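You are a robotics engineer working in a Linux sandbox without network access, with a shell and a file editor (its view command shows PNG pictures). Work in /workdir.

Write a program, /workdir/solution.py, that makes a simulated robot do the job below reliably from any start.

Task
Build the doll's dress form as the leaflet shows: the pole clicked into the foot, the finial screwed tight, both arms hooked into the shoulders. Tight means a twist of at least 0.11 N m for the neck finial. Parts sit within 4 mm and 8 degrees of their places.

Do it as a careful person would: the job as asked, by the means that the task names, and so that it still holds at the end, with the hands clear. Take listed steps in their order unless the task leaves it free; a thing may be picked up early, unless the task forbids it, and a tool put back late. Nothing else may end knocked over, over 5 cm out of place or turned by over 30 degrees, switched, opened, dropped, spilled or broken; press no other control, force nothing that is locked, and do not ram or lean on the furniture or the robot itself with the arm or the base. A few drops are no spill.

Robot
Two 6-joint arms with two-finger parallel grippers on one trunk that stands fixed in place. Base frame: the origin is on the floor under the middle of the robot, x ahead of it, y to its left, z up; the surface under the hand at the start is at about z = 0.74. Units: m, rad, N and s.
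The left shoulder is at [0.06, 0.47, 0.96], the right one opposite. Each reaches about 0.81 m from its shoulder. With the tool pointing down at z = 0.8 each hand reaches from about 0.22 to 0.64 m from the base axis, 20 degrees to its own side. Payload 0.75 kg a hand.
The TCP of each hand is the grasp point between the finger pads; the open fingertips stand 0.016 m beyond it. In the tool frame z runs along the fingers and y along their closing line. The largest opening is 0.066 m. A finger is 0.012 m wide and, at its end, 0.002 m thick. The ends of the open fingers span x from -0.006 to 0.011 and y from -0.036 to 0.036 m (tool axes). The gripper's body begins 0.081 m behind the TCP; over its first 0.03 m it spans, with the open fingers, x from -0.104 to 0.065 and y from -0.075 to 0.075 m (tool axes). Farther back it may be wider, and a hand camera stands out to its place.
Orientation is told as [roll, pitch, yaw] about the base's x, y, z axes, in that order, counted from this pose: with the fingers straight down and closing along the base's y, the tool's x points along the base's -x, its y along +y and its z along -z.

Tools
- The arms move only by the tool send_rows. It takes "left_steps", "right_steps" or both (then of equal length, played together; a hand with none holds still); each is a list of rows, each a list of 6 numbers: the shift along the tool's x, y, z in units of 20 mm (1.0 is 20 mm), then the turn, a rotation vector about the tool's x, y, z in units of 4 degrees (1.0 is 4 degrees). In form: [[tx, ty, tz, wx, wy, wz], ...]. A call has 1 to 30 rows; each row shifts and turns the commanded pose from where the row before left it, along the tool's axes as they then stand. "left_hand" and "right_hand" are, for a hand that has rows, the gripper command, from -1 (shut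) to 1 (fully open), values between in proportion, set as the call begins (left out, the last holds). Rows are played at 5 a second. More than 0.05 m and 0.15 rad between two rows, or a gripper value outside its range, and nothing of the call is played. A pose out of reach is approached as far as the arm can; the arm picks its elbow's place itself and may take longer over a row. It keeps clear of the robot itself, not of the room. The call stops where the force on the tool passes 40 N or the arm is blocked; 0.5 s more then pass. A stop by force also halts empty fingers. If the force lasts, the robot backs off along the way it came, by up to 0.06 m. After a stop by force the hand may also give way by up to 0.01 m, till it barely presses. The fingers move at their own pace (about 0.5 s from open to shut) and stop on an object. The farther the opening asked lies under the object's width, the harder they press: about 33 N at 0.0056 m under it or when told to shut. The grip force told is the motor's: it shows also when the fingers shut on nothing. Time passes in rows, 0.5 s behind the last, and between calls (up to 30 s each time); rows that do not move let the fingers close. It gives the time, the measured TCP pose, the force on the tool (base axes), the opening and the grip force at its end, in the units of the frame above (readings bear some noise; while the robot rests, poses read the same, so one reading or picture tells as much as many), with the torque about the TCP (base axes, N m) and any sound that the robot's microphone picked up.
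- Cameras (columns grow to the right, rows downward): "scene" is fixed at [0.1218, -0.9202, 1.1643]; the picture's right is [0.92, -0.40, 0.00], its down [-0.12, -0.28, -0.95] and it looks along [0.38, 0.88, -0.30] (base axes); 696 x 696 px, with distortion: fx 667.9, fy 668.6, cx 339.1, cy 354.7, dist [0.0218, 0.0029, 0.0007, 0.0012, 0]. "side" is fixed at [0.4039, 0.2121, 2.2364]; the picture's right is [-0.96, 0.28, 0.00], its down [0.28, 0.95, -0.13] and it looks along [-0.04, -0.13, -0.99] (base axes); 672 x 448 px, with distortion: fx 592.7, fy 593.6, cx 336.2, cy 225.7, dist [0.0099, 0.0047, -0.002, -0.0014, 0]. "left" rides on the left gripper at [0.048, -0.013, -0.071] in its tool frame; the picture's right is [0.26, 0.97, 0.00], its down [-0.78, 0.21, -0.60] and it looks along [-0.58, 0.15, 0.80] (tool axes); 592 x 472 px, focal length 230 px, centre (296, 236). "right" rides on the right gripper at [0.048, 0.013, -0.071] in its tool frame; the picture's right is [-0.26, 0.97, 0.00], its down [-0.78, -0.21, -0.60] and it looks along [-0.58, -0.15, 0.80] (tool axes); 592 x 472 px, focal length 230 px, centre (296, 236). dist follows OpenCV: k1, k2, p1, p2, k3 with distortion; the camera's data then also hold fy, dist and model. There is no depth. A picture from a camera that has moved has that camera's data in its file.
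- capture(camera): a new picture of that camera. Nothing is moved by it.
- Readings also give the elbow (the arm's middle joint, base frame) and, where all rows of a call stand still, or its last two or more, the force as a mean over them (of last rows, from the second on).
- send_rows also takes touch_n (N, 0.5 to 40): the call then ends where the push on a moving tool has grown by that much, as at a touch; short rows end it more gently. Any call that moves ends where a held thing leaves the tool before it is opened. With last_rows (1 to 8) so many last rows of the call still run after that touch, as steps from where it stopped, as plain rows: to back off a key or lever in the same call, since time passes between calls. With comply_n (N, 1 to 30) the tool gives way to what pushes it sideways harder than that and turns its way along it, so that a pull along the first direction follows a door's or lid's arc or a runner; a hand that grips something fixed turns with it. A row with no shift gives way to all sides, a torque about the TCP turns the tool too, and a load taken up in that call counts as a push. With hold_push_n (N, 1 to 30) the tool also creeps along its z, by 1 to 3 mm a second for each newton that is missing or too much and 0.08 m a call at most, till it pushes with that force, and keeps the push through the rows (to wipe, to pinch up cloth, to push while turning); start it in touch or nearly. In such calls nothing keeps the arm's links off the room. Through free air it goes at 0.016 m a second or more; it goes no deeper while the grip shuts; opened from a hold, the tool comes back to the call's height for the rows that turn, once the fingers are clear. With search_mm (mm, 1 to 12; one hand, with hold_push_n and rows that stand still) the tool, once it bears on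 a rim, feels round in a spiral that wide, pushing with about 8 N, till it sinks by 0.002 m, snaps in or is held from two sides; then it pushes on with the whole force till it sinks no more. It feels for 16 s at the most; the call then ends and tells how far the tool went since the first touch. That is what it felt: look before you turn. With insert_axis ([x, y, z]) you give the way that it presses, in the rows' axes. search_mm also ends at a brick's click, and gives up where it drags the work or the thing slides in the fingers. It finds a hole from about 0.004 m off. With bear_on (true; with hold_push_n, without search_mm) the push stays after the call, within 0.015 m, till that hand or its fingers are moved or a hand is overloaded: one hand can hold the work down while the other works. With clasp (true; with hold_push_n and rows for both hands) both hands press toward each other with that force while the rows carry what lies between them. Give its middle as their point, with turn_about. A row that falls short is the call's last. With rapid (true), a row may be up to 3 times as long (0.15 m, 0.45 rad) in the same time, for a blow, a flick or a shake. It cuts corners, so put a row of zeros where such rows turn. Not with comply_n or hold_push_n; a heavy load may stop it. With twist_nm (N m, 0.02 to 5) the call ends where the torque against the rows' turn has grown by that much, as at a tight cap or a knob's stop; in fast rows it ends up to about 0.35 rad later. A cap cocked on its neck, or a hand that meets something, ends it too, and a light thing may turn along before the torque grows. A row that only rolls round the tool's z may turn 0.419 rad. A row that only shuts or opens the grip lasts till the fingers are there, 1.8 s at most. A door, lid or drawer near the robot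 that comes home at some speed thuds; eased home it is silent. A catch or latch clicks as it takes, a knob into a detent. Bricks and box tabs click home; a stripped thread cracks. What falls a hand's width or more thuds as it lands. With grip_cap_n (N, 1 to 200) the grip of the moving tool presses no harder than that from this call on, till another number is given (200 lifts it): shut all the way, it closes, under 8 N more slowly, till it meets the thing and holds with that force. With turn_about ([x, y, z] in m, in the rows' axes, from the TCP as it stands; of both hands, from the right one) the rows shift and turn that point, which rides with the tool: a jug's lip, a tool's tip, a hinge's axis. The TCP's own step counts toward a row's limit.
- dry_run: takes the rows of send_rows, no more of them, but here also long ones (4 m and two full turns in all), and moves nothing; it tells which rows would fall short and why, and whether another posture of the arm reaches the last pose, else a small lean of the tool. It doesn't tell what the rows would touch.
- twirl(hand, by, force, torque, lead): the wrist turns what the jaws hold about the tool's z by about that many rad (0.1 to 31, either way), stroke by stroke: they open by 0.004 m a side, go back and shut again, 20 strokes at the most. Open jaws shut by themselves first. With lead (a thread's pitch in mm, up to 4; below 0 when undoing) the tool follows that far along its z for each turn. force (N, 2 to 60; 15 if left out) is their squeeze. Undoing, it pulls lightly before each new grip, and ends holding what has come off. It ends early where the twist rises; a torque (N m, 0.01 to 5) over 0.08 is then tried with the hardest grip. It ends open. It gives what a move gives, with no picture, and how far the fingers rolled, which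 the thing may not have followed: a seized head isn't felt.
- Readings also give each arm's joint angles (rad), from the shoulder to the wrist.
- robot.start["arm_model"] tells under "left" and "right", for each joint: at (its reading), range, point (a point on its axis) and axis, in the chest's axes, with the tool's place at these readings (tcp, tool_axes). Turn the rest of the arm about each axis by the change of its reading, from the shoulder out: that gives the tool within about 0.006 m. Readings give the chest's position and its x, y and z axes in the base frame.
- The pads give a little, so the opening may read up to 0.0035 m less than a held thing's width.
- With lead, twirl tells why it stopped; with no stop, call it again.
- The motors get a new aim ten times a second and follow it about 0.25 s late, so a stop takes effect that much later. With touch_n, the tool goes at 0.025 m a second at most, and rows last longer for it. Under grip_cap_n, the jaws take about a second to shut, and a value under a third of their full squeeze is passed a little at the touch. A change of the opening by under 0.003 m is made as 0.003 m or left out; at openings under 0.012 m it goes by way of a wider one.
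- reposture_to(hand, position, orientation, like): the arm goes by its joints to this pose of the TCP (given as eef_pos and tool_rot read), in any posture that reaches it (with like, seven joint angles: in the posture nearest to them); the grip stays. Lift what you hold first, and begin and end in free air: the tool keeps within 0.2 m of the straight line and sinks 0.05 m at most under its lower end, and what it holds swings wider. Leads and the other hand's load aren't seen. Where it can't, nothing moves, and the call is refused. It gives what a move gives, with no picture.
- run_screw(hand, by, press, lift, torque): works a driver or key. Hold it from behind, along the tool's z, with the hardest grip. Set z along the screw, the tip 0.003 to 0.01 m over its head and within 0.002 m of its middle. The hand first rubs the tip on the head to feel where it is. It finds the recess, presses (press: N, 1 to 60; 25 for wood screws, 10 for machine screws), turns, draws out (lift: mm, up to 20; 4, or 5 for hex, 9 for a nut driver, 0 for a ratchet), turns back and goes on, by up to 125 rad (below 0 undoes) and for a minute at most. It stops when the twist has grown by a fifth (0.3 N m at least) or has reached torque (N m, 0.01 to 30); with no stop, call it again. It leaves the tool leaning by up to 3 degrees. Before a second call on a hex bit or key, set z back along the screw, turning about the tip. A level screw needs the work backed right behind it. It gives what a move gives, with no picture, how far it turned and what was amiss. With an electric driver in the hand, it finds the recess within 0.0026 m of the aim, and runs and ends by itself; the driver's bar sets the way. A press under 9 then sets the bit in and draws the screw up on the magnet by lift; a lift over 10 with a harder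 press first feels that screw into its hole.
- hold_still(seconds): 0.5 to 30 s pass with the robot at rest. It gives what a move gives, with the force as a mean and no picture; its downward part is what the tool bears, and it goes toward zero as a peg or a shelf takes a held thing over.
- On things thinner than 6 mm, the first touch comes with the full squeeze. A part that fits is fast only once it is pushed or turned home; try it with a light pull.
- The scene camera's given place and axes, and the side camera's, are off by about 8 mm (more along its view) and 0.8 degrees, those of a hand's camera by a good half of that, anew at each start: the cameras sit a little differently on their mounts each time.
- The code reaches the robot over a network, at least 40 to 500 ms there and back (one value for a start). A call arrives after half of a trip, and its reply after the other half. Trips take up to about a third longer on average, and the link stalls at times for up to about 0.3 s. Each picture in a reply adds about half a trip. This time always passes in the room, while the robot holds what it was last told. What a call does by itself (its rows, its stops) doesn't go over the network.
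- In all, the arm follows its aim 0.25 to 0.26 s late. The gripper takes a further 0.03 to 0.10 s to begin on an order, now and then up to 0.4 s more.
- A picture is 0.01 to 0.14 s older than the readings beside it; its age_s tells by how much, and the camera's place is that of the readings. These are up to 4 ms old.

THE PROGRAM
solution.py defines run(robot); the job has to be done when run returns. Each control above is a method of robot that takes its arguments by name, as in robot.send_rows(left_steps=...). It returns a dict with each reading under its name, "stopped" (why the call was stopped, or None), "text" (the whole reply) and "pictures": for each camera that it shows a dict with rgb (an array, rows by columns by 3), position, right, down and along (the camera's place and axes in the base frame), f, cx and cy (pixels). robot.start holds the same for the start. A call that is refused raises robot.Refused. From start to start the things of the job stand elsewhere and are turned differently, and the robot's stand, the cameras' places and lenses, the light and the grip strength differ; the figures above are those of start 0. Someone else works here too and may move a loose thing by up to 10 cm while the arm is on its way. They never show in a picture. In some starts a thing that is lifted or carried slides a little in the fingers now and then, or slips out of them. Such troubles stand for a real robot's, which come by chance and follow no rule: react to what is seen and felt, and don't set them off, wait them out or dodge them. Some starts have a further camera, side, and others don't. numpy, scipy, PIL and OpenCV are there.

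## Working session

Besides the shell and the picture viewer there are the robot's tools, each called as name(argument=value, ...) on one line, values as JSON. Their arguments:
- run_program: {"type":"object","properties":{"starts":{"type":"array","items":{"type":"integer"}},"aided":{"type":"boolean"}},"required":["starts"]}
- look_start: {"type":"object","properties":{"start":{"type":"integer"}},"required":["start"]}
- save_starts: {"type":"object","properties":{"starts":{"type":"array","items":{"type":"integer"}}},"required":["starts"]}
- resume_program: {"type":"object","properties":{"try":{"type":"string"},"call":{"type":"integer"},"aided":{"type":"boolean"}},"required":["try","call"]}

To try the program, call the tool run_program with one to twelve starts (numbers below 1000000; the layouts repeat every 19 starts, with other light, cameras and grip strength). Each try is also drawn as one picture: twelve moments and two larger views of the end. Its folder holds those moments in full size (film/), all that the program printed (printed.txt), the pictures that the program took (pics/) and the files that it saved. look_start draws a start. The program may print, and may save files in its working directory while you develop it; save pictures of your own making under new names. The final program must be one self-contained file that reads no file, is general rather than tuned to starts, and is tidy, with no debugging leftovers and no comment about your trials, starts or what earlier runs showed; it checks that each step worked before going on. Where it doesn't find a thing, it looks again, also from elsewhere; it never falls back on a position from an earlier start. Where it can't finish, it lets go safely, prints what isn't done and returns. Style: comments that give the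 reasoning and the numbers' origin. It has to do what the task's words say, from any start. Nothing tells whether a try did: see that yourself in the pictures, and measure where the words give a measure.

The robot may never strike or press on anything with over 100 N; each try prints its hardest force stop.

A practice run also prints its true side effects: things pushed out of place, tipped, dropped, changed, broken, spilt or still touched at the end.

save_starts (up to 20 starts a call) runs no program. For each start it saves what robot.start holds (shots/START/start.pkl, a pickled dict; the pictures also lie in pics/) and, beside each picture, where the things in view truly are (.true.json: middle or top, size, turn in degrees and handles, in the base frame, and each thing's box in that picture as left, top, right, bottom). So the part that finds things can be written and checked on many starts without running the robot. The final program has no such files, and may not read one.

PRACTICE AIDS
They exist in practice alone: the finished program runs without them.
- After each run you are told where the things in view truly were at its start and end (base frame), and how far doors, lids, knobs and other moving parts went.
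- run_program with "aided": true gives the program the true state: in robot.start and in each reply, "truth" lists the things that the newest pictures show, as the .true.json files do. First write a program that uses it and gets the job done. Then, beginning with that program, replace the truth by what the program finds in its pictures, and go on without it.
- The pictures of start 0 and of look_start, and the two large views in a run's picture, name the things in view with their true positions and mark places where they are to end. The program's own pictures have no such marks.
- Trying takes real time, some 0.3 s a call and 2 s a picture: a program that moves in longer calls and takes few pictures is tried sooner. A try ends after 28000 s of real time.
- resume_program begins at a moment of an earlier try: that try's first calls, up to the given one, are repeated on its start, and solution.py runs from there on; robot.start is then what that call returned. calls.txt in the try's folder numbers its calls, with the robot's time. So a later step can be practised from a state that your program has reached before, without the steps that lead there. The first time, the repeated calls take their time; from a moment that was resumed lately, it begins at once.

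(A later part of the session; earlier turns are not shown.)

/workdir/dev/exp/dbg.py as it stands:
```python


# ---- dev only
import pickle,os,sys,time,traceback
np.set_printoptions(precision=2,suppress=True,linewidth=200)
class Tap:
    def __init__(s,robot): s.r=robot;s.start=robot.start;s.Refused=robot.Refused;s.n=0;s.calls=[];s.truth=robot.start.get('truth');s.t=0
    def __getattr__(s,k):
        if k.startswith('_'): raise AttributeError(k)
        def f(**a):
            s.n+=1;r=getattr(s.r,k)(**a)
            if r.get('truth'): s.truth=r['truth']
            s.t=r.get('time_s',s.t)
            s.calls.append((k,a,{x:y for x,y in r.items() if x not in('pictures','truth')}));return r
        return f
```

```bash
cd /workdir; cat dev/src/a_head.py dev/src/b_arm.py dev/src/c_grid.py dev/build.py
```

```text
"""Build the doll's dress form as the leaflet shows."""
import cv2
import numpy as np

TABLE = 0.74              # height of the bench, from the task's text
MM = 1e-3
DEG = np.pi / 180
X, Y, Z = np.eye(3)


class Stuck(Exception):
    """A step could not be done."""


# ---------------------------------------------------------------------------
# Poses are 4 x 4 matrices.

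def unit(v):
    return v / np.maximum(np.linalg.norm(v, axis=-1, keepdims=True), 1e-12)


def norm(v):
    return float(np.linalg.norm(v))


def rot(vector):
    return cv2.Rodrigues(np.asarray(vector, float))[0]


def rotvec(R):
    return cv2.Rodrigues(np.ascontiguousarray(R[:3, :3]))[0].ravel()


def pose(p=(0, 0, 0), R=np.eye(3)):
    T = np.eye(4)
    T[:3, :3], T[:3, 3] = R, p
    return T


def inv(T):
    return pose(-T[:3, :3].T @ T[:3, 3], T[:3, :3].T)


def apply(T, points):
    return np.asarray(points) @ T[:3, :3].T + T[:3, 3]


def moved(T, shift=(0, 0, 0), turn=(0, 0, 0)):
    """T shifted, and turned about its own origin, both in the outer frame's axes."""
    return pose(T[:3, 3] + shift, rot(turn) @ T[:3, :3])


def offset(T, goal):
    """The shift and the turn that `moved` needs to take T to the goal."""
    return np.r_[goal[:3, 3] - T[:3, 3], rotvec(goal[:3, :3] @ T[:3, :3].T)]


def turned_about(T, point, turn):
    R = rot(turn)
    return pose(point - R @ point, R) @ T


def wrap(angle, period=2 * np.pi):
    return (angle + period / 2) % period - period / 2


def heading(v):
    return float(np.arctan2(v[1], v[0]))


def level(azimuth):
    return np.array([np.cos(azimuth), np.sin(azimuth), 0.0])


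DOWN = np.diag([-1.0, 1.0, -1.0])      # the tool's axes at roll = pitch = yaw = 0


def hand_pose(p, azimuth, tilt):
    """Fingers down, then tipped by `tilt` toward `azimuth`; the closing line stays level."""
    return pose(p, rot(azimuth * Z) @ rot(-tilt * Y) @ DOWN)


# ---------------------------------------------------------------------------
# The arms

JOINTS = [0, 1, 3, 4, 5, 6]            # the third of the seven readings is always zero
LINK_TO_TOOL = np.array([[0, 0, 1.0], [0, 1, 0], [-1, 0, 0]])


class Arm:
    """Kinematics of one arm, and what is known of its state.

    `bias` (added to the joint readings) and `mount` (the camera on the tool) are
    found from the pictures, see Calibration.
    """

    def __init__(self, name, start):
        self.name = name
        self.side = 1 if name == "right" else -1      # the left arm is the right one's mirror image
        model = start["arm_model"][name]
        points = np.array(model["point"]) + np.round(start["chest position"], 3)
        tcp = np.array(model["tcp"]) + np.round(start["chest position"], 3)
        self.shoulder = points[1]
        upper = points[3] - points[1]
        self.lengths = norm(upper), norm(points[5] - points[3]), norm(tcp - points[5])
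        self.crank = np.arccos(upper[2] / norm(upper)) - model["at"][1]
        self.limits = np.array(model["range"])[JOINTS]
        self.read(start)
        self.q = np.array(model["at"])[JOINTS]
        self.command = self.fk(self.q)
        self.told_mount = inv(self.command) @ camera_pose(start["pictures"][name])
        self.mount = self.told_mount
        self.bias = np.zeros(6)
        self.way = np.zeros(6)                        # the way each joint last went
        self.held = None

    def frames(self, q):
        """The tool's pose, and a point on each joint's axis with that axis."""
        upper, fore, tool = self.lengths
        base = rot(self.side * q[0] * Z)
        forearm = base @ rot((q[1] + q[2] - np.pi / 2) * Y)
        rolled = forearm @ rot(self.side * q[3] * X)
        hand = rolled @ rot(q[4] * Y) @ rot(self.side * q[5] * X)
        elbow = self.shoulder + upper * base @ [np.sin(q[1] + self.crank), 0, np.cos(q[1] + self.crank)]
        wrist = elbow + fore * forearm[:, 0]
        points = np.array([self.shoulder, self.shoulder, elbow, wrist, wrist, wrist])
        axes = np.array([self.side * Z, base[:, 1], base[:, 1], self.side * forearm[:, 0],
                         rolled[:, 1], self.side * hand[:, 0]])
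        return pose(wrist + tool * hand[:, 0], hand @ LINK_TO_TOOL), points, axes

    def fk(self, q):
        return self.frames(q)[0]

    def jacobian(self, q, point=(0, 0, 0)):
        """How a point of the tool (tool axes) shifts, and the tool turns, with the joints."""
        T, points, axes = self.frames(q)
        return np.r_[np.cross(axes, apply(T, point) - points).T, axes.T]

    def ik(self, T):
        """Joint angles with the elbow up and the wrist bent down, or None if out of reach."""
        upper, fore, tool = self.lengths
        v = T[:3, 3] - tool * T[:3, 2] - self.shoulder
        r = norm(v)
        if not 0.1 < r < upper + fore:
            return None
        lean = np.arccos(v[2] / r) - np.arccos((upper ** 2 + r ** 2 - fore ** 2) / (2 * upper * r))
        bend = np.arccos((r ** 2 - upper ** 2 - fore ** 2) / (2 * upper * fore))
        forearm = rot(heading(v) * Z) @ rot((lean + bend - np.pi / 2) * Y)
        W = forearm.T @ T[:3, :3] @ LINK_TO_TOOL.T
        return np.array([self.side * heading(v), lean - self.crank, bend + self.crank,
                         self.side * np.arctan2(W[1, 0], -W[2, 0]), np.arccos(np.clip(W[0, 0], -1, 1)),
                         self.side * np.arctan2(W[0, 1], W[0, 2])])

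    def ease(self, T):
        """How far (rad) the posture for T is from a joint's end, a stretched elbow or a straight wrist."""
        q = self.ik(T)
        if q is None:
            return -1.0
        ends = np.minimum(q - self.bias - self.limits[:, 0], self.limits[:, 1] - q + self.bias)
        return min(ends.min(), q[2] - self.crank - 0.2, q[4] - 0.15, 2.5 - abs(q[3]))

    def read(self, reply):
        """Take over a reply. The TCP's position is told finer than the joint angles, so it refines them."""
        q = np.array(reply[self.name + "_joint angles"])[JOINTS]
        J = self.jacobian(q)[:3]
        miss = np.array(reply[self.name + "_eef_pos"]) - self.fk(q)[:3, 3]
        self.q = q + J.T @ np.linalg.solve(J @ J.T + 0.01 * np.eye(3), miss)
        self.gap = reply[self.name + "_finger_gap"]
        self.force = np.array(reply[self.name + "_force"])

    @property
    def tool(self):
        """Where the tool truly is."""
        return self.fk(self.q + self.bias)

    def outward(self, point):
        return heading(point - self.shoulder)


def camera_pose(picture):
    U, _, V = np.linalg.svd(np.c_[picture["right"], picture["down"], picture["along"]])
    return pose(picture["position"], U @ V)


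# ---------------------------------------------------------------------------
# Self-calibration. The readings are off by millimetres and degrees, while the fits have
# 0.3 mm of play. The cutting mat's ruled squares give a hand camera's true pose.

SQUARE = 0.05             # the ruling's pitch, measured against the trays' known size


def mat_mask(rgb):
    r, g, b = cv2.GaussianBlur(rgb.astype(np.float32), (0, 0), 1.5).transpose(2, 0, 1)
    green = (g > 1.08 * r) & (g > 1.05 * b)
    if green.sum() < 500:
        return np.zeros(green.shape, np.uint8)
    green &= g > 0.42 * np.percentile(g[green], 75)      # the black fingers mirror the mat dimly
    return cv2.morphologyEx(green.astype(np.uint8), cv2.MORPH_CLOSE, np.ones((3, 3)))


def ruling_points(rgb):
    """Points on the crests of the mat's pale lines, and the lines' normals, in pixels."""
    mat = cv2.erode(mat_mask(rgb), np.ones((11, 11))) > 0
    if not mat.any():
        return np.zeros((0, 2)), np.zeros((0, 2))
    light = np.log(cv2.GaussianBlur(rgb.astype(np.float32) @ np.float32([.45, .4, .15]), (0, 0), 1.2) + 8)
    gx, gy, xx, yy, xy = (cv2.Sobel(light, -1, i, j) / (8 if i + j == 1 else 4)
                          for i, j in ((1, 0), (0, 1), (2, 0), (0, 2), (1, 1)))
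    curve = np.maximum(np.hypot((xx - yy) / 2, xy) - (xx + yy) / 2, 1e-6)
    angle = 0.5 * np.arctan2(-2 * xy, yy - xx)
    to_crest = (gx * np.cos(angle) + gy * np.sin(angle)) / curve
    grain = 1.48 * np.median(np.abs(xx[mat]))
    crest = mat & (np.abs(to_crest) < 0.6) & (curve > max(2.5 * grain, 0.003))
    crest[:3] = crest[-3:] = crest[:, :3] = crest[:, -3:] = False
    _, labels, stats, _ = cv2.connectedComponentsWithStats(crest.astype(np.uint8))
    crest &= stats[labels, cv2.CC_STAT_AREA] >= 8
    c, s, total = (cv2.GaussianBlur(crest * curve * w, (0, 0), 2.5)
                   for w in (np.cos(2 * angle), np.sin(2 * angle), 1))
    crest &= np.hypot(c, s) > 0.8 * total                # straight runs only, no crossings
    v, u = np.nonzero(crest)
    own, mean = angle[crest], 0.5 * np.arctan2(s, c)[crest]
    points = np.c_[u, v] + to_crest[crest][:, None] * np.c_[np.cos(own), np.sin(own)]
    return points, np.c_[np.cos(mean), np.sin(mean)]


def pose_over_mat(picture, guess, slack):
    """The camera's pose in the mat's frame (lines at whole squares, the mat at z = 0).

    Returns it with its information matrix, or None if too little ruling shows.
    `slack` is how far (rad) the guess's turn may be off.
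    """
    uv, n = ruling_points(picture["rgb"])
    p, R = guess[:3, 3], guess[:3, :3]
    rays = np.c_[(uv - (picture["cx"], picture["cy"])) / picture["f"], np.ones(len(uv))]
    steep = unit(rays) @ R[2] < -0.3
    rays, n = rays[steep], n[steep]
    if len(rays) < 150:
        return None
    # The turn: each bit of line spans a plane with the camera that must hold the x or the y axis.
    planes = unit(np.cross(rays, np.c_[-n[:, 1], n[:, 0], np.zeros(len(n))]))
    for scale in (0.12, 0.08, 0.05, 0.03, 0.03, 0.03):
        W = planes @ R.T
        k = (np.abs(W[:, 0]) < np.abs(W[:, 1])).astype(int)      # the coordinate that the line keeps
        along = np.eye(3)[1 - k]
        r, J = (W * along).sum(1), np.cross(W, along)
        w = 0.1 / (scale * (1 + (r / scale) ** 2)) ** 2
        R = rot(-np.linalg.solve((J.T * w) @ J + np.eye(3) / slack ** 2,
                                 (J.T * w) @ r + rotvec(R @ guess[:3, :3].T) / slack ** 2)) @ R
    rays, k = rays[np.abs(r) < 0.08], k[np.abs(r) < 0.08]
    if min(k.sum(), (1 - k).sum()) < 40:
        return None
    # The height at which the lines repeat with the right pitch; their phase gives x and y.
    i, D = np.arange(len(k)), rays @ R.T
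    heights = p[2] + np.arange(-0.4, 0.4, 0.02) * slack
    waves = unit(D)[:, 2] ** 2 * np.exp(-2j * np.pi * heights[:, None] * D[i, k] / D[:, 2] / SQUARE)
    waves = np.c_[waves[:, k == 0].sum(1), waves[:, k == 1].sum(1)]
    best = np.abs(waves).sum(1).argmax()
    xy = -np.angle(waves[best]) / (2 * np.pi) * SQUARE
    p = np.r_[p[:2] + wrap(xy - p[:2], SQUARE), heights[best]]
    # All six together, on the points' distance from their lines in pixels.
    for scale in (4, 3, 2, 1.5, 1, 0.7, 0.5, 0.5):
        D = rays @ R.T
        line = np.round((p[k] - p[2] * D[i, k] / D[:, 2]) / SQUARE) * SQUARE
        plane, by_shift = np.zeros((2, len(k), 3))
        plane[i, k], plane[:, 2] = -p[2], p[k] - line
        by_shift[i, k], by_shift[:, 2] = D[:, 2], -D[i, k]
        gain = picture["f"] / np.linalg.norm((plane @ R)[:, :2], axis=1)
        r, J = (plane * D).sum(1) * gain, np.c_[by_shift, np.cross(D, plane)] * gain[:, None]
        w = 1 / (1 + (r / scale) ** 2) ** 2
        info = (J.T * w) @ J + 10 * np.eye(6)
        step = -np.linalg.solve(info, (J.T * w) @ r)
        p, R = p + step[:3], rot(step[3:]) @ R
    # Neighbouring points err alike, so each counts as if good to 1 px though they scatter by 0.2.
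    return (pose(p, R), info) if np.mean(np.abs(r) < 1) > 0.85 else None


class Calibration:
    """Least squares for both arms' joint biases and camera mounts and for where the mat lies."""

    # Expected sizes: per arm six biases, the mount's shift and turn; then the mat's x, y and turn.
    SPREAD = np.r_[np.tile(np.r_[.01, .005, .005, .03, .03, .08, [.004] * 3, [.008] * 3], 2), 1, 1, .1]
    # What the model leaves unexplained in one picture.
    NOISE = np.diag(np.r_[[0.3 * MM] * 3, [1.2e-3] * 3] ** 2)

    def __init__(self, arms):
        self.arms = arms
        self.x = np.zeros(len(self.SPREAD))
        self.sights = []

    @property
    def mat(self):
        return pose((self.x[24], self.x[25], TABLE), rot(self.x[26] * Z))

    def locate(self, arm, picture):
        """The true pose of the camera for a new picture, which also betters the calibration."""
        q = arm.ik(camera_pose(picture) @ inv(arm.told_mount))
        if q is None or np.abs(q - arm.q).max() > 0.2:
            q = arm.q
        arm.q = q
        settled = sum(sight[0] is arm for sight in self.sights) >= 4
        guess = arm.tool @ arm.mount
        found = pose_over_mat(picture, inv(self.mat) @ guess, 0.01 if settled else 0.07)
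        if found is None:
            return guess
        seen, cov = found[0], np.linalg.inv(found[1])
        miss = offset(guess, self.mat @ seen)
        if settled and (norm(miss[:3]) > 8 * MM or norm(miss[3:]) > 2 * DEG):
            return guess
        self.sights.append((arm, q, seen, cov))
        self.solve()
        guess = arm.tool @ arm.mount
        step = self.NOISE @ np.linalg.solve(self.NOISE + cov, offset(guess, self.mat @ seen))
        return moved(guess, step[:3], step[3:])

    def solve(self):
        for _ in range(2 if len(self.sights) < 16 else 1):
            H, g = np.diag(self.SPREAD ** -2), -self.x / self.SPREAD ** 2
            for arm, q, seen, cov in self.sights:
                T, at = arm.fk(q + arm.bias), 12 * self.arms.index(arm)
                camera = self.mat @ seen
                J = np.zeros((6, len(self.x)))
                J[:, at:at + 6] = arm.jacobian(q + arm.bias, arm.mount[:3, 3])
                J[:3, at + 6:at + 9] = J[3:, at + 9:at + 12] = T[:3, :3]
                J[0, 24] = J[1, 25] = J[5, 26] = -1
                J[:3, 26] = -np.cross(Z, camera[:3, 3] - self.mat[:3, 3])
                miss, W = offset(T @ arm.mount, camera), np.linalg.inv(self.NOISE + cov)
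                if len(self.sights) > 12:                # a picture taken under load counts less
                    W /= max(1, miss @ W @ miss / 12)
                H += J.T @ W @ J
                g += J.T @ W @ miss
            self.x += np.linalg.solve(H, g)
            for arm, x in zip(self.arms, self.x[:24].reshape(2, 12)):
                arm.bias, arm.mount = x[:6].copy(), moved(arm.told_mount, x[6:9], x[9:])
import glob,sys
src=''.join(open(f).read() for f in sorted(glob.glob('/workdir/dev/src/*.py')))
open('/workdir/dev/lib.py','w').write(src)
if len(sys.argv)>1:
    src+=open('/workdir/dev/exp/dbg.py').read()+open(f'/workdir/dev/exp/{sys.argv[1]}.py').read()
open('/workdir/solution.py','w').write(src)
compile(src,'solution.py','exec')
```

```bash
cd /workdir; cat dev/exp/dbg.py dev/bot.py dev/shapes0.py dev/dims.py dev/view.py dev/t1.py dev/mont.py dev/plot.py; ls shots/0 shots/0/pics start0/pics; cat shots/0/pics/*side.true.json | head -c 3000
```

```text
# ---- dev only
import pickle,os,sys,time,traceback
np.set_printoptions(precision=2,suppress=True,linewidth=200)
class Tap:
    def __init__(s,robot): s.r=robot;s.start=robot.start;s.Refused=robot.Refused;s.n=0;s.calls=[];s.truth=robot.start.get('truth');s.t=0
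    def __getattr__(s,k):
        if k.startswith('_'): raise AttributeError(k)
        def f(**a):
            s.n+=1;r=getattr(s.r,k)(**a)
            if r.get('truth'): s.truth=r['truth']
            s.t=r.get('time_s',s.t)
            s.calls.append((k,a,{x:y for x,y in r.items() if x not in('pictures','truth')}));return r
        return f
import numpy as np,pickle,json
from kin import *
class Bot:
    def __init__(s,robot,model=None):
        s.r=robot; s.last=robot.start; s.log=[]; s.shots=[]
        am=robot.start.get('arm_model') or model
        s.ch={h:Chain(am[h],np.array(robot.start['chest position'])) for h in('left','right')}
        s.cmd={h:s.pose(h) for h in('left','right')}
    def pose(s,h): return np.array(s.last[h+'_eef_pos']),rpy2R(s.last[h+'_tool_rot'])
    def q(s,h): return np.array(s.last[h+'_joint angles'])[J]
    def note(s,r,**k):
        s.last=r; s.log.append(dict({a:b for a,b in r.items() if a not in('pictures',)},cmd=dict(s.cmd),**k))
        if r['stopped']: print('STOP',r['stopped'])
    def rows(s,h,poses):
        p,R=s.cmd[h];out=[]
        for p1,R1 in poses:
            out.append([*(R.T@(p1-p)/0.02),*(logR(R.T@R1)/np.radians(4))]);p,R=p1,R1
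        s.cmd[h]=(p,R)
        return [[float(x) for x in r] for r in out]
    def line(s,h,p,R,step=0.03,turn=0.12,frm=None):
        p0,R0_=frm or s.cmd[h];p=np.array(p,float);w=logR(R@R0_.T)
        n=int(max(1,np.ceil(np.linalg.norm(p-p0)/step),np.ceil(np.linalg.norm(w)/turn)))
        return [(p0+(p-p0)*k/n,rv(w*k/n)@R0_) for k in range(1,n+1)]
    def play(s,h,poses,**k):
        for i in range(0,len(poses),30):
            r=s.r.send_rows(**{h+'_steps':s.rows(h,poses[i:i+30])},**k); s.note(r,hand=h)
            if r['stopped']: s.cmd[h]=s.pose(h); break
        return r
    def go(s,h,p,R,step=0.03,**k): return s.play(h,s.line(h,p,R,step),**k)
    def shot(s,c,tag=''):
        r=s.r.capture(camera=c); p=dict(r['pictures'][c],cam=c,tag=tag,read={a:b for a,b in s.last.items() if a not in('pictures','truth')},truth=r.get('truth'),cmd=dict(s.cmd),n=len(s.log))
        s.shots.append(p); return p
    def save(s): pickle.dump(dict(log=s.log,shots=s.shots,start=s.r.start),open('log.pkl','wb'))
def fine_q(ch,r,h):
    q0=np.array(r[h+'_joint angles'])[J];q=q0.copy()
    p=np.array(r[h+'_eef_pos']);R=rpy2R(r[h+'_tool_rot']);el=np.array(r[h+'_elbow'])
    for _ in range(2):
        p1,R1,P,A=ch.fk(q,True)
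        Je=np.cross(A,P[2]-P).T;Je[:,2:]=0
        Jm=np.vstack([np.cross(A,p1-P).T/1e-4,A.T/7e-4,np.eye(6)/7e-4,Je/3e-4])
        e=np.r_[(p-p1)/1e-4,logR(R@R1.T)/7e-4,(q0-q)/7e-4,(el-P[2])/3e-4]
        q=q+np.linalg.lstsq(Jm,e,rcond=None)[0]
    return q
import numpy as np,cv2
from kin import *
def unit(v): return v/np.maximum(np.linalg.norm(v,axis=-1,keepdims=True),1e-12)
def stack(rings,sides=48,at=(0,0,0)):
    """vertices [ring, corner, xyz] in m; rings = (z, half x, half y) in mm"""
    r=np.array([x if len(x)==3 else (x[0],x[1],x[1]) for x in rings],float)
    if sides==4: c,s=np.array([1,-1,-1,1.]),np.array([1,1,-1,-1.])
    else: a=2*np.pi*np.arange(sides)/sides;c,s=np.cos(a),np.sin(a)
    return (np.stack([r[:,1:2]*c,r[:,2:3]*s,r[:,:1]+0*c],-1)+at)*1e-3
class Shape:
    def __init__(s,stacks,marks=()):
        E=[];s.solids=[]
        for V in stacks:
            W=np.roll(V,-1,1);n=V.shape[1]
            N=unit(np.cross(W[1:]-V[:-1],V[1:]-W[:-1]))
            cap=np.tile([0,0,1.],(1,n,1));M=np.concatenate([-cap,N,cap])
            E.append(np.stack([V,W,M[:-1],M[1:]],2).reshape(-1,4,3))
            E.append(np.stack([V[:-1],V[1:],np.roll(N,1,1),N],2).reshape(-1,4,3))
            U=V[:,::max(1,n//16)];X=np.roll(U,-1,1)
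            for i in range(len(V)-1):
                if V[i+1,0,2]-V[i,0,2]<1e-4: continue
                m=unit(np.cross(X[i+1]-U[i],U[i+1]-X[i]))
                s.solids.append(np.r_[np.c_[m,(m*U[i]).sum(1)-3e-4],[[0,0,-1,-V[i,0,2]-1e-5],[0,0,1,V[i+1,0,2]-1e-5]]])
        k=sum(map(len,E))
        for V,up in marks:
            V=V[0];n=np.tile([0,0,up],(len(V),1));E.append(np.stack([V,np.roll(V,-1,0),n,n],1))
        s.E=np.concatenate(E);s.mark=np.arange(len(s.E))>=k
        s.sharp=(s.E[:,2]*s.E[:,3]).sum(1)<0.85
    def hides(s,eye,P):
        hid=np.zeros(len(P),bool)
        for H in s.solids:
            a=P@H[:,:3].T-H[:,3];b=H[:,:3]@eye-H[:,3]-a
            t=-a/np.where(np.abs(b)<1e-12,1e-12,b)
            lo=np.where(b<0,t,0).max(1);hi=np.where(b>=0,t,1).min(1)
            hid|=(hi-lo)*np.linalg.norm(eye-P,axis=1)>5e-4
        return hid
    def edges(s,eye,step):
        A,B,n1,n2=s.E.transpose(1,0,2);v=unit(eye-(A+B)/2)
        f1,f2=(n1*v).sum(1),(n2*v).sum(1)
        rim=(f1>0)!=(f2>0)
        i=np.nonzero(rim|((s.sharp|s.mark)&(np.minimum(f1,f2)>0.1)))[0]
        L=np.linalg.norm(np.cross(B[i]-A[i],v[i]),axis=1);cum=np.r_[0,np.cumsum(L)]
        x=np.arange(step/2,cum[-1],step);k=np.searchsorted(cum,x)-1;t=(x-cum[k])/L[k];i=i[k]
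        P=A[i]+(B[i]-A[i])*t[:,None];ok=~s.hides(eye,P)
        return i[ok],t[ok],rim[i][ok]
    def at(s,i,t): return s.E[i,0]+(s.E[i,1]-s.E[i,0])*t[:,None],s.E[i,1]-s.E[i,0]
class View:
    def __init__(s,pic,p,R):
        s.rgb=pic['rgb'];s.im=cv2.GaussianBlur(pic['rgb'].astype(np.float32),(0,0),0.6);s.p,s.R=p,R;s.f=pic['f'];s.c=np.array([pic['cx'],pic['cy']])
    def px(s,P):
        C=(P-s.p)@s.R;return s.c+s.f*C[...,:2]/np.maximum(C[...,2:],1e-3)
    def seek(s,uv,n,reach):
        d=np.arange(-reach-1,reach+1.01,0.5);t=np.c_[-n[:,1],n[:,0]];prof=0
        for k in(-1,0,1):
            g=((uv+k*t)[:,None]+d[:,None]*n[:,None]).astype(np.float32)
            prof=prof+cv2.remap(s.im,g[...,0],g[...,1],cv2.INTER_CUBIC,borderMode=cv2.BORDER_REPLICATE)/3
        G=np.linalg.norm(prof[:,2:]-prof[:,:-2],axis=2);d=d[1:-1]
        pk=(G[:,1:-1]>=G[:,2:])&(G[:,1:-1]>G[:,:-2])
        b=(pk*G[:,1:-1]*np.exp(-0.5*(d[1:-1]/(0.7*reach))**2)).argmax(1)+1;r=np.arange(len(b))
        a,m,c=G[r,b-1],G[r,b],G[r,b+1]
        return d[b]+0.25*(a-c)/np.minimum(a-2*m+c,-1e-6),m*pk[r,b-1]
from shapes0 import *
from view import *
from gridfit import gridpose,camRt
from scipy.optimize import least_squares
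import sys
np.set_printoptions(precision=2,suppress=True,linewidth=200)
def hole(z,w,up=1,h=None,x=0): return (stack([(z,w/2,(h or w)/2)],4,(x,0,0)),up)
def Rz(d): return rv([0,0,np.radians(d)])
M={
 'foot':(lambda r0,z1,r2,z2,r3,z3,r4,H,w:Shape([stack([(0,r0),(z1,r0),(z2,r2),(z3,r3),(H,r4)])],[hole(H,w)]),[62,4,54,8,21,18,16,28,10.6],(.43,.06,.74),Rz(-90),[23,24,25,26,27,28,0,11]),
 'hip':(lambda a0,b0,z1,a1,b1,z2,a2,b2,a3,b3,H,w:Shape([stack([(0,a0,b0),(z1,a1,b1),(z2,a2,b2),(H,a3,b3)])],[hole(H,w)]),[40,25,14,45.5,28.5,30,43,27,36,22.5,46,11],(.3,.245,.745),Rz(-90),[25,26,27,32,11,13]),
 'waist':(lambda a,b,H,w:Shape([stack([(0,a,b),(H,a,b)])],[hole(H,w)]),[36,22.5,28,11],(.4,.245,.745),Rz(-90),[25,26,27,28,30,31,11,13]),
 'chest':(lambda a0,b0,z1,a1,b1,a3,b3,H,w:Shape([stack([(0,a0,b0),(z1,a1,b1),(H,a3,b3)])],[hole(H,w)]),[36,22.5,24,44,28,46,29,36,11],(.5,.245,.745),Rz(-90),[25,26,27,28,30,31,11,13]),
 'disc':(lambda a,b,H,w:Shape([stack([(0,a,b),(H,a,b)])],[hole(H,w)]),[36.5,23,9,11],(.421,.375,.745),Rz(-115),[25,29,31,32]),
 'shoulder':(lambda a0,b0,z1,a1,b1,a3,b3,H,w,sx,sa,sb:Shape([stack([(0,a0,b0),(z1,a1,b1),(H,a3,b3)])],[hole(H,w),hole(H,sa,1,sb,sx),hole(H,sa,1,sb,-sx)]),[46,29,12,46,29,39,23,20,11,28,6,12],(.5,.38,.745),Rz(-90),[25,27,29,30,31,32]),
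 'neck':(lambda r0,r1,H,w:Shape([stack([(0,r0),(H,r1)])],[hole(H,w)]),[19,16,24,11],(.5,-.21,.745),Rz(-90),[0,1,4,6,7,8,9,10,11,12]),
 'sleeve':(lambda r0,z1,r1,H,w:Shape([stack([(0,r1),(H-z1,r0),(z1,r0),(H,r1)])],[hole(H,w)]),[14.5,46,11.5,50,11],(.475,-.251,.745),Rz(90),[9,10,12]),
 'finial':(lambda r0,z1,z2,r2,zc,rb:Shape([stack([(0,r0),(z1,r0),(z2,r2)]),stack([(zc-rb*np.cos(a),rb*np.sin(a)) for a in np.linspace(0.4,np.pi-0.05,12)],24)]),[16,8,13,6,22,10],(.5,-.15,.745),Rz(-90),[0,1,3,4,7,8,11,12]),
 'pole':(lambda w,c0,l0,zc,tc,rc,zt,l1,c1,rs,L:Shape([stack([(0,w/2-c0),(l0,w/2),(zt-l1,w/2),(zt,w/2-c1)],4),stack([(zc,rc),(zc+tc,rc)]),stack([(zt,rs),(L,rs)],16)]),[10,1,3,20,4,12,246,4,1.5,2.5,258],(.273,-.09,.762),rv([0,np.pi/2,0]),[0,1,3,4,6,7,12,9]),
 'arm':(lambda r0,z1,r1,z2,r2,z3,r3,z4,r4,H,x0,x1,hw,tl,tt,tw,zt:Shape([stack([(0,r0),(z1,r1),(z2,r2),(z3,r3),(z4,r4),(H,r4*.6)],24),stack([(H,(x1-x0)/2,hw),(zt,(x1-x0)/2,hw)],4,((x0+x1)/2,0,0)),stack([(H-tl,tt/2,tw),(H,tt/2,tw)],4,(x1-tt/2,0,0))]),[4,6,7.5,55,10.5,95,12,107,10,112,-5,38,5,14,4,5,115],(.3075,-.2705,.754),rv([0,np.radians(88),0])@Rz(90),[9,10,12,3,1]),
}
def views():
    S=load('004')['shots'];V={}
    for i,s in enumerate(S):
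        if s['cam'] in('left','right'):
            p,R=camRt(s);g=gridpose(s,p,R,origin=np.array([0.0025,0.03]))
            if g and g['frac']>.9: V[i]=View(s,g['p'],g['R'])
    return V
def fitdims(name,V):
    mk,x0,p0,R0_,idx=M[name];x0=np.r_[np.zeros(6),x0];x=x0.copy()
    pose=lambda x:(np.array(p0)+x[:3]*1e-3,rv(np.radians(x[3:6]))@R0_)
    for reach in(8,6,4,3,2,2,1.5):
        sh=mk(*x[6:]);p,R=pose(x);obs=[]
        for k in idx:
            v=V[k];eye=R.T@(v.p-p);i,t,rim=sh.edges(eye,2*np.linalg.norm(eye)/v.f)
            P,T=sh.at(i,t);uv=v.px(P@R.T+p);n=unit(v.px((P+0.01*T)@R.T+p)-uv)@[[0,1],[-1,0]]
            ok=(uv>3).all(1)&(uv<[588,468]).all(1)
            dark=cv2.dilate(cv2.morphologyEx((v.im.max(2)<(38 if name=='foot' else 60)).astype(np.uint8),cv2.MORPH_OPEN,np.ones((25,25))),np.ones((21,21))) if name!='foot' else np.zeros((472,592))
            ok[ok]=dark[uv[ok,1].astype(int),uv[ok,0].astype(int)]==0
            if not ok.any(): continue
            i,t,uv,n=i[ok],t[ok],uv[ok],n[ok];d,g=v.seek(uv,n,reach)
            obs.append((v,i,t,uv+d[:,None]*n,n,np.minimum(g/15,1)*(g>2),k))
        def res(x):
            sh=mk(*x[6:]);p,R=pose(x)
            return np.concatenate([((v.px(sh.at(i,t)[0]@R.T+p)-uv)*n).sum(1)*w for v,i,t,uv,n,w,k in obs]+[(x-x0)/np.r_[3,3,.1 if name not in('pole','arm') else 2,(.01,.01,3) if name not in('pole','arm') else (2,2,2),[2]*(len(x)-6)]*.3])
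        x=least_squares(res,x,loss='cauchy',f_scale=max(.4,reach/4),max_nfev=8).x
    r=res(x);print(name,'pose',x[:6],dict(zip(mk.__code__.co_varnames,x[6:].round(2).tolist())),'med %.2f'%np.median(np.abs(r)))
    sh=mk(*x[6:]);p,R=pose(x);ims=[]
    for v,i,t,uv,n,w,k in sorted(obs,key=lambda o:-len(o[1]))[:3]:
        q=v.px(sh.at(i,t)[0]@R.T+p);c=(q.min(0)+q.max(0))/2;z=380/np.ptp(q,axis=0).max()
        A=np.c_[np.eye(2)*z,200-z*c];im=cv2.warpAffine(np.ascontiguousarray(v.rgb[...,::-1]),A,(400,400),flags=cv2.INTER_CUBIC)
        for a in (q-c)*z+200: cv2.circle(im,(int(a[0]*8),int(a[1]*8)),7,(255,255,0),-1,16,3)
        ims.append(label(im,f'{name} {k}'))
    return ims
if __name__=='__main__':
    V=views();ims=[]
    for n in sys.argv[1:] or M: ims+=fitdims(n,V)[:2]
    mont(ims,'../pics/v.png',5)
import sys,pickle,cv2,numpy as np
from mont import mont
def load(run): 
    import glob
    return pickle.load(open(glob.glob(f'/workdir/runs/{run}*/log.pkl')[0],'rb'))
def bgr(s): return np.ascontiguousarray(s['rgb'][...,::-1])
def label(im,t):
    cv2.putText(im,t,(4,16),0,0.55,(0,0,0),3);cv2.putText(im,t,(4,16),0,0.55,(0,255,255),1);return im
if __name__=='__main__':
    # view.py run idxs [cols] [crop x0,y0,x1,y1] [scale]
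    L=load(sys.argv[1]);S=L['shots']
    if len(sys.argv)<3:
        print([(i,s['cam'],s['tag']) for i,s in enumerate(S)]);sys.exit()
    idx=eval(sys.argv[2]);cols=int(sys.argv[3]) if len(sys.argv)>3 else 3
    ims=[]
    for i in idx:
        im=bgr(S[i])
        if len(sys.argv)>4 and sys.argv[4]!='-':
            x0,y0,x1,y1=eval(sys.argv[4]);im=im[y0:y1,x0:x1]
        if len(sys.argv)>5: im=cv2.resize(im,None,fx=float(sys.argv[5]),fy=float(sys.argv[5]),interpolation=cv2.INTER_CUBIC)
        ims.append(label(im.copy(),f"{i} {S[i]['cam']} {S[i]['tag']}"))
    mont(ims,'/workdir/pics/v.png',cols)
from lib import *
from view import load
np.set_printoptions(precision=2,suppress=True,linewidth=200)
for run in ('004','006_start7'):
    L=load(run);st=L['start'];arms=[Arm(h,st) for h in('left','right')];A={a.name:a for a in arms};cal=Calibration(arms)
    for a in arms: print(a.lengths,a.crank,(a.fk(a.q)[:3,3]-st[a.name+'_eef_pos'])*1e3,(a.ik(a.fk(a.q))-a.q)*1e3)
    out=[]
    for s in [dict(st['pictures'][h],cam=h,read=st) for h in A]+L['shots']:
        if s['cam'] in A:
            a=A[s['cam']];a.read(s['read']);q=a.q.copy();n=len(cal.sights)
            g=a.fk(a.ik(camera_pose(s)@inv(a.told_mount))+a.bias)@a.mount
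            T=cal.locate(a,s);e=offset(g,T)*1e3;out.append('%s%d %.1f/%.1f'%(s['cam'][0],len(cal.sights)-n,norm(e[:3]),norm(e[3:])))
    print(out);print(cal.x*1e3)
import cv2,sys,numpy as np
def mont(files,out,cols=3,w=None):
    ims=[cv2.imread(f) if isinstance(f,str) else f for f in files]
    if w: ims=[cv2.resize(i,(w,int(i.shape[0]*w/i.shape[1])),interpolation=cv2.INTER_AREA if w<i.shape[1] else cv2.INTER_CUBIC) for i in ims]
    H=max(i.shape[0] for i in ims);W=max(i.shape[1] for i in ims)
    rows=(len(ims)+cols-1)//cols
    M=np.zeros((rows*H,cols*W,3),np.uint8)
    for k,i in enumerate(ims):
        M[k//cols*H:k//cols*H+i.shape[0],k%cols*W:k%cols*W+i.shape[1]]=i
    cv2.imwrite(out,M)
if __name__=='__main__':
    mont(sys.argv[4:],sys.argv[1],int(sys.argv[2]),int(sys.argv[3]) or None)
import numpy as np,cv2
COL=[(200,0,0),(0,0,220),(0,150,0),(150,0,150),(0,140,200),(100,100,100),(200,150,0)]
def panel(series,title='',W=600,H=330,line=True):
    im=np.full((H,W,3),255,np.uint8)
    xs=np.concatenate([s[0] for s in series]);ys=np.concatenate([s[1] for s in series])
    x0,x1,y0,y1=xs.min(),xs.max()+1e-9,ys.min(),ys.max()+1e-9
    T=lambda x,y:(int(45+(x-x0)/(x1-x0)*(W-55)),int(H-22-(y-y0)/(y1-y0)*(H-45)))
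    for v in np.linspace(y0,y1,6): cv2.line(im,T(x0,v),T(x1,v),(225,)*3);cv2.putText(im,'%.3g'%v,(0,T(x0,v)[1]+4),0,0.38,(0,0,0))
    for v in np.linspace(x0,x1,7): cv2.line(im,T(v,y0),T(v,y1),(225,)*3);cv2.putText(im,'%.3g'%v,(T(v,y0)[0]-14,H-6),0,0.38,(0,0,0))
    for k,(x,y) in enumerate(series):
        P=[T(a,b) for a,b in zip(x,y)]
        for i,p in enumerate(P):
            cv2.circle(im,p,2,COL[k%7],-1)
            if line and i: cv2.line(im,P[i-1],p,COL[k%7],1,16)
    cv2.putText(im,title,(50,14),0,0.5,(0,0,0));return im
shots/0:
pics
start.pkl

shots/0/pics:
000_left.json
000_left.png
000_left.true.json
000_right.json
000_right.png
000_right.true.json
000_scene.json
000_scene.png
000_scene.true.json
000_side.json
000_side.png
000_side.true.json

start0/pics:
000_left.json
000_left.png
000_right.json
000_right.png
000_scene.json
000_scene.png
000_side.json
000_side.png
{"time_s": 0.0, "things": [{"name": "dress form foot", "centre": [0.43, 0.06, 0.754], "size": [0.124, 0.124, 0.028], "yaw": -90.0, "tilt": 0, "foot_top_z": [0.74, 0.768], "box": [287, 227, 337, 276]}, {"name": "pole sleeve", "centre": [0.524, -0.291, 0.77], "size": [0.029, 0.029, 0.05], "yaw": 80.0, "tilt": 0, "foot_top_z": [0.745, 0.795], "box": [232, 120, 245, 136]}, {"name": "hip block", "centre": [0.3, 0.245, 0.768], "size": [0.092, 0.058, 0.046], "yaw": -90.0, "tilt": 0, "foot_top_z": [0.745, 0.791], "box": [372, 290, 395, 320]}, {"name": "waist disc", "centre": [0.3, 0.38, 0.749], "size": [0.073, 0.046, 0.009], "yaw": -90.0, "tilt": 0, "foot_top_z": [0.745, 0.754], "box": [388, 347, 409, 377]}, {"name": "waist block", "centre": [0.4, 0.245, 0.759], "size": [0.072, 0.045, 0.028], "yaw": -90.0, "tilt": 0, "foot_top_z": [0.745, 0.773]}, {"name": "waist disc", "centre": [0.421, 0.375, 0.749], "size":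 [0.073, 0.046, 0.009], "yaw": -115.0, "tilt": 0, "foot_top_z": [0.745, 0.754], "box": [341, 359, 360, 389]}, {"name": "chest block", "centre": [0.5, 0.245, 0.763], "size": [0.092, 0.058, 0.036], "yaw": -90.0, "tilt": 0, "foot_top_z": [0.745, 0.781], "box": [293, 323, 317, 351]}, {"name": "shoulder block", "centre": [0.5, 0.38, 0.755], "size": [0.093, 0.059, 0.02], "yaw": -90.0, "tilt": 0, "foot_top_z": [0.745, 0.765], "box": [307, 366, 333, 405]}, {"name": "neck block", "centre": [0.5, -0.21, 0.757], "size": [0.038, 0.038, 0.024], "yaw": -90.0, "tilt": 0, "foot_top_z": [0.745, 0.769], "box": [250, 150, 265, 165]}, {"name": "padded arm", "centre": [0.365, -0.173, 0.753], "size": [0.05, 0.024, 0.115], "yaw": -90.0, "tilt": 88, "foot_top_z": [0.735, 0.771], "box": [288, 144, 332, 173]}, {"name": "padded arm", "centre": [0.365, -0.258, 0.753], "size": [0.05, 0.024, 0.115], "yaw": -90.0, "tilt": 88, "foot_top_z": [0.735, 0.771], "box": [279, 116, 307, 128]}, {"name": "square pole", "centre": [0.402, -0.09, 0.762], "size": [0.024, 0.024, 0.258], "yaw": -90.0, "tilt": 90, "foot_top_z": [0.75, 0.774], "box": [257, 174, 355, 206]}, {"name": "neck finial", "centre": [0.5, -0.15, 0.761], "size": [0.032, 0.032, 0.032], "yaw": -90.0, "tilt": 0, "foot_top_z": [0.745, 0.777], "box": [257, 173, 270, 186]}, {"name": "form block tray", "centre": [0.4, 0.31, 0.746], "size": [0.28, 0.31, 0.012], "yaw": -90.0, "tilt": 0, "foot_top_z": [0.74, 0.752], "box": [276, 274, 427, 420]}, {"name": "form fittings tray", "centre": [0.4, -0.19, 0.748], "size": [0.28, 0.31, 0.017], "yaw": -90.0, "tilt": 0, "foot_top_z": [0.74, 0.757], "box": [225, 94, 370, 223]}]}
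```

View /workdir/start0/pics/000_scene.png

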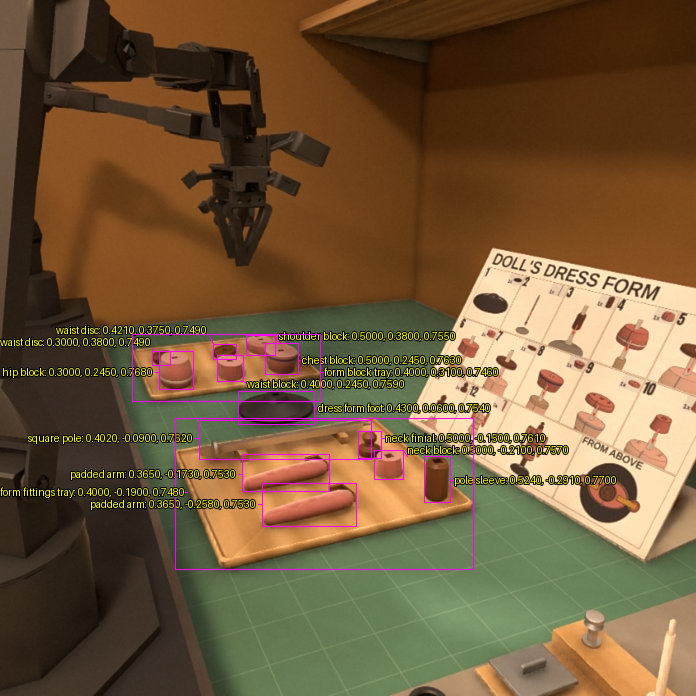

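View /workdir/start0/pics/000_side.png

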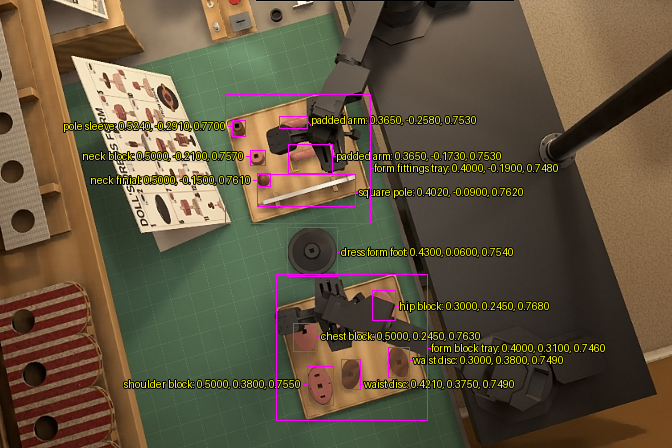

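```bash
cd /workdir/dev; python3 view.py 004; python3 view.py 004 "[1,9,12,25,27,31]" 3; ls ../runs/004_start0 ../runs/004_start0/pics | head -30; ls ../pics
```

```text
[(0, 'right', 'ptop0'), (1, 'right', 'collar'), (2, 'scene', 'collar'), (3, 'right', 'collar'), (4, 'right', 'stud'), (5, 'right', 'fin'), (6, 'right', 'neck'), (7, 'right', 'neck'), (8, 'right', 'sleeve'), (9, 'right', 'arm'), (10, 'right', 'arm'), (11, 'right', 'arm'), (12, 'right', 'arm'), (13, 'right', 'tilt'), (14, 'scene', 'tilt'), (15, 'side', 'tilt'), (16, 'right', 'tilt'), (17, 'scene', 'tilt'), (18, 'side', 'tilt'), (19, 'right', 'tilt'), (20, 'scene', 'tilt'), (21, 'side', 'tilt'), (22, 'right', 'park'), (23, 'left', 'foot'), (24, 'left', 'foot'), (25, 'left', 'hip'), (26, 'left', 'hip'), (27, 'left', 'waist'), (28, 'left', 'chest'), (29, 'left', 'shoulder'), (30, 'left', 'shoulder'), (31, 'left', 'disc'), (32, 'left', 'all')]
../runs/004_start0:
calls.txt
film
film.png
log.pkl
pics
printed.txt
solution.py

../runs/004_start0/pics:
000_left.json
000_left.png
000_right.json
000_right.png
000_scene.json
000_scene.png
000_side.json
000_side.png
002_right.json
002_right.png
004_right.json
004_right.png
005_scene.json
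005_scene.png
007_right.json
007_right.png
009_right.json
009_right.png
012_right.json
012_right.png
leaf3.png
leaf6.png
m_scene1.png
m_scene2.png
parts3.png
v.png
v1.png
```

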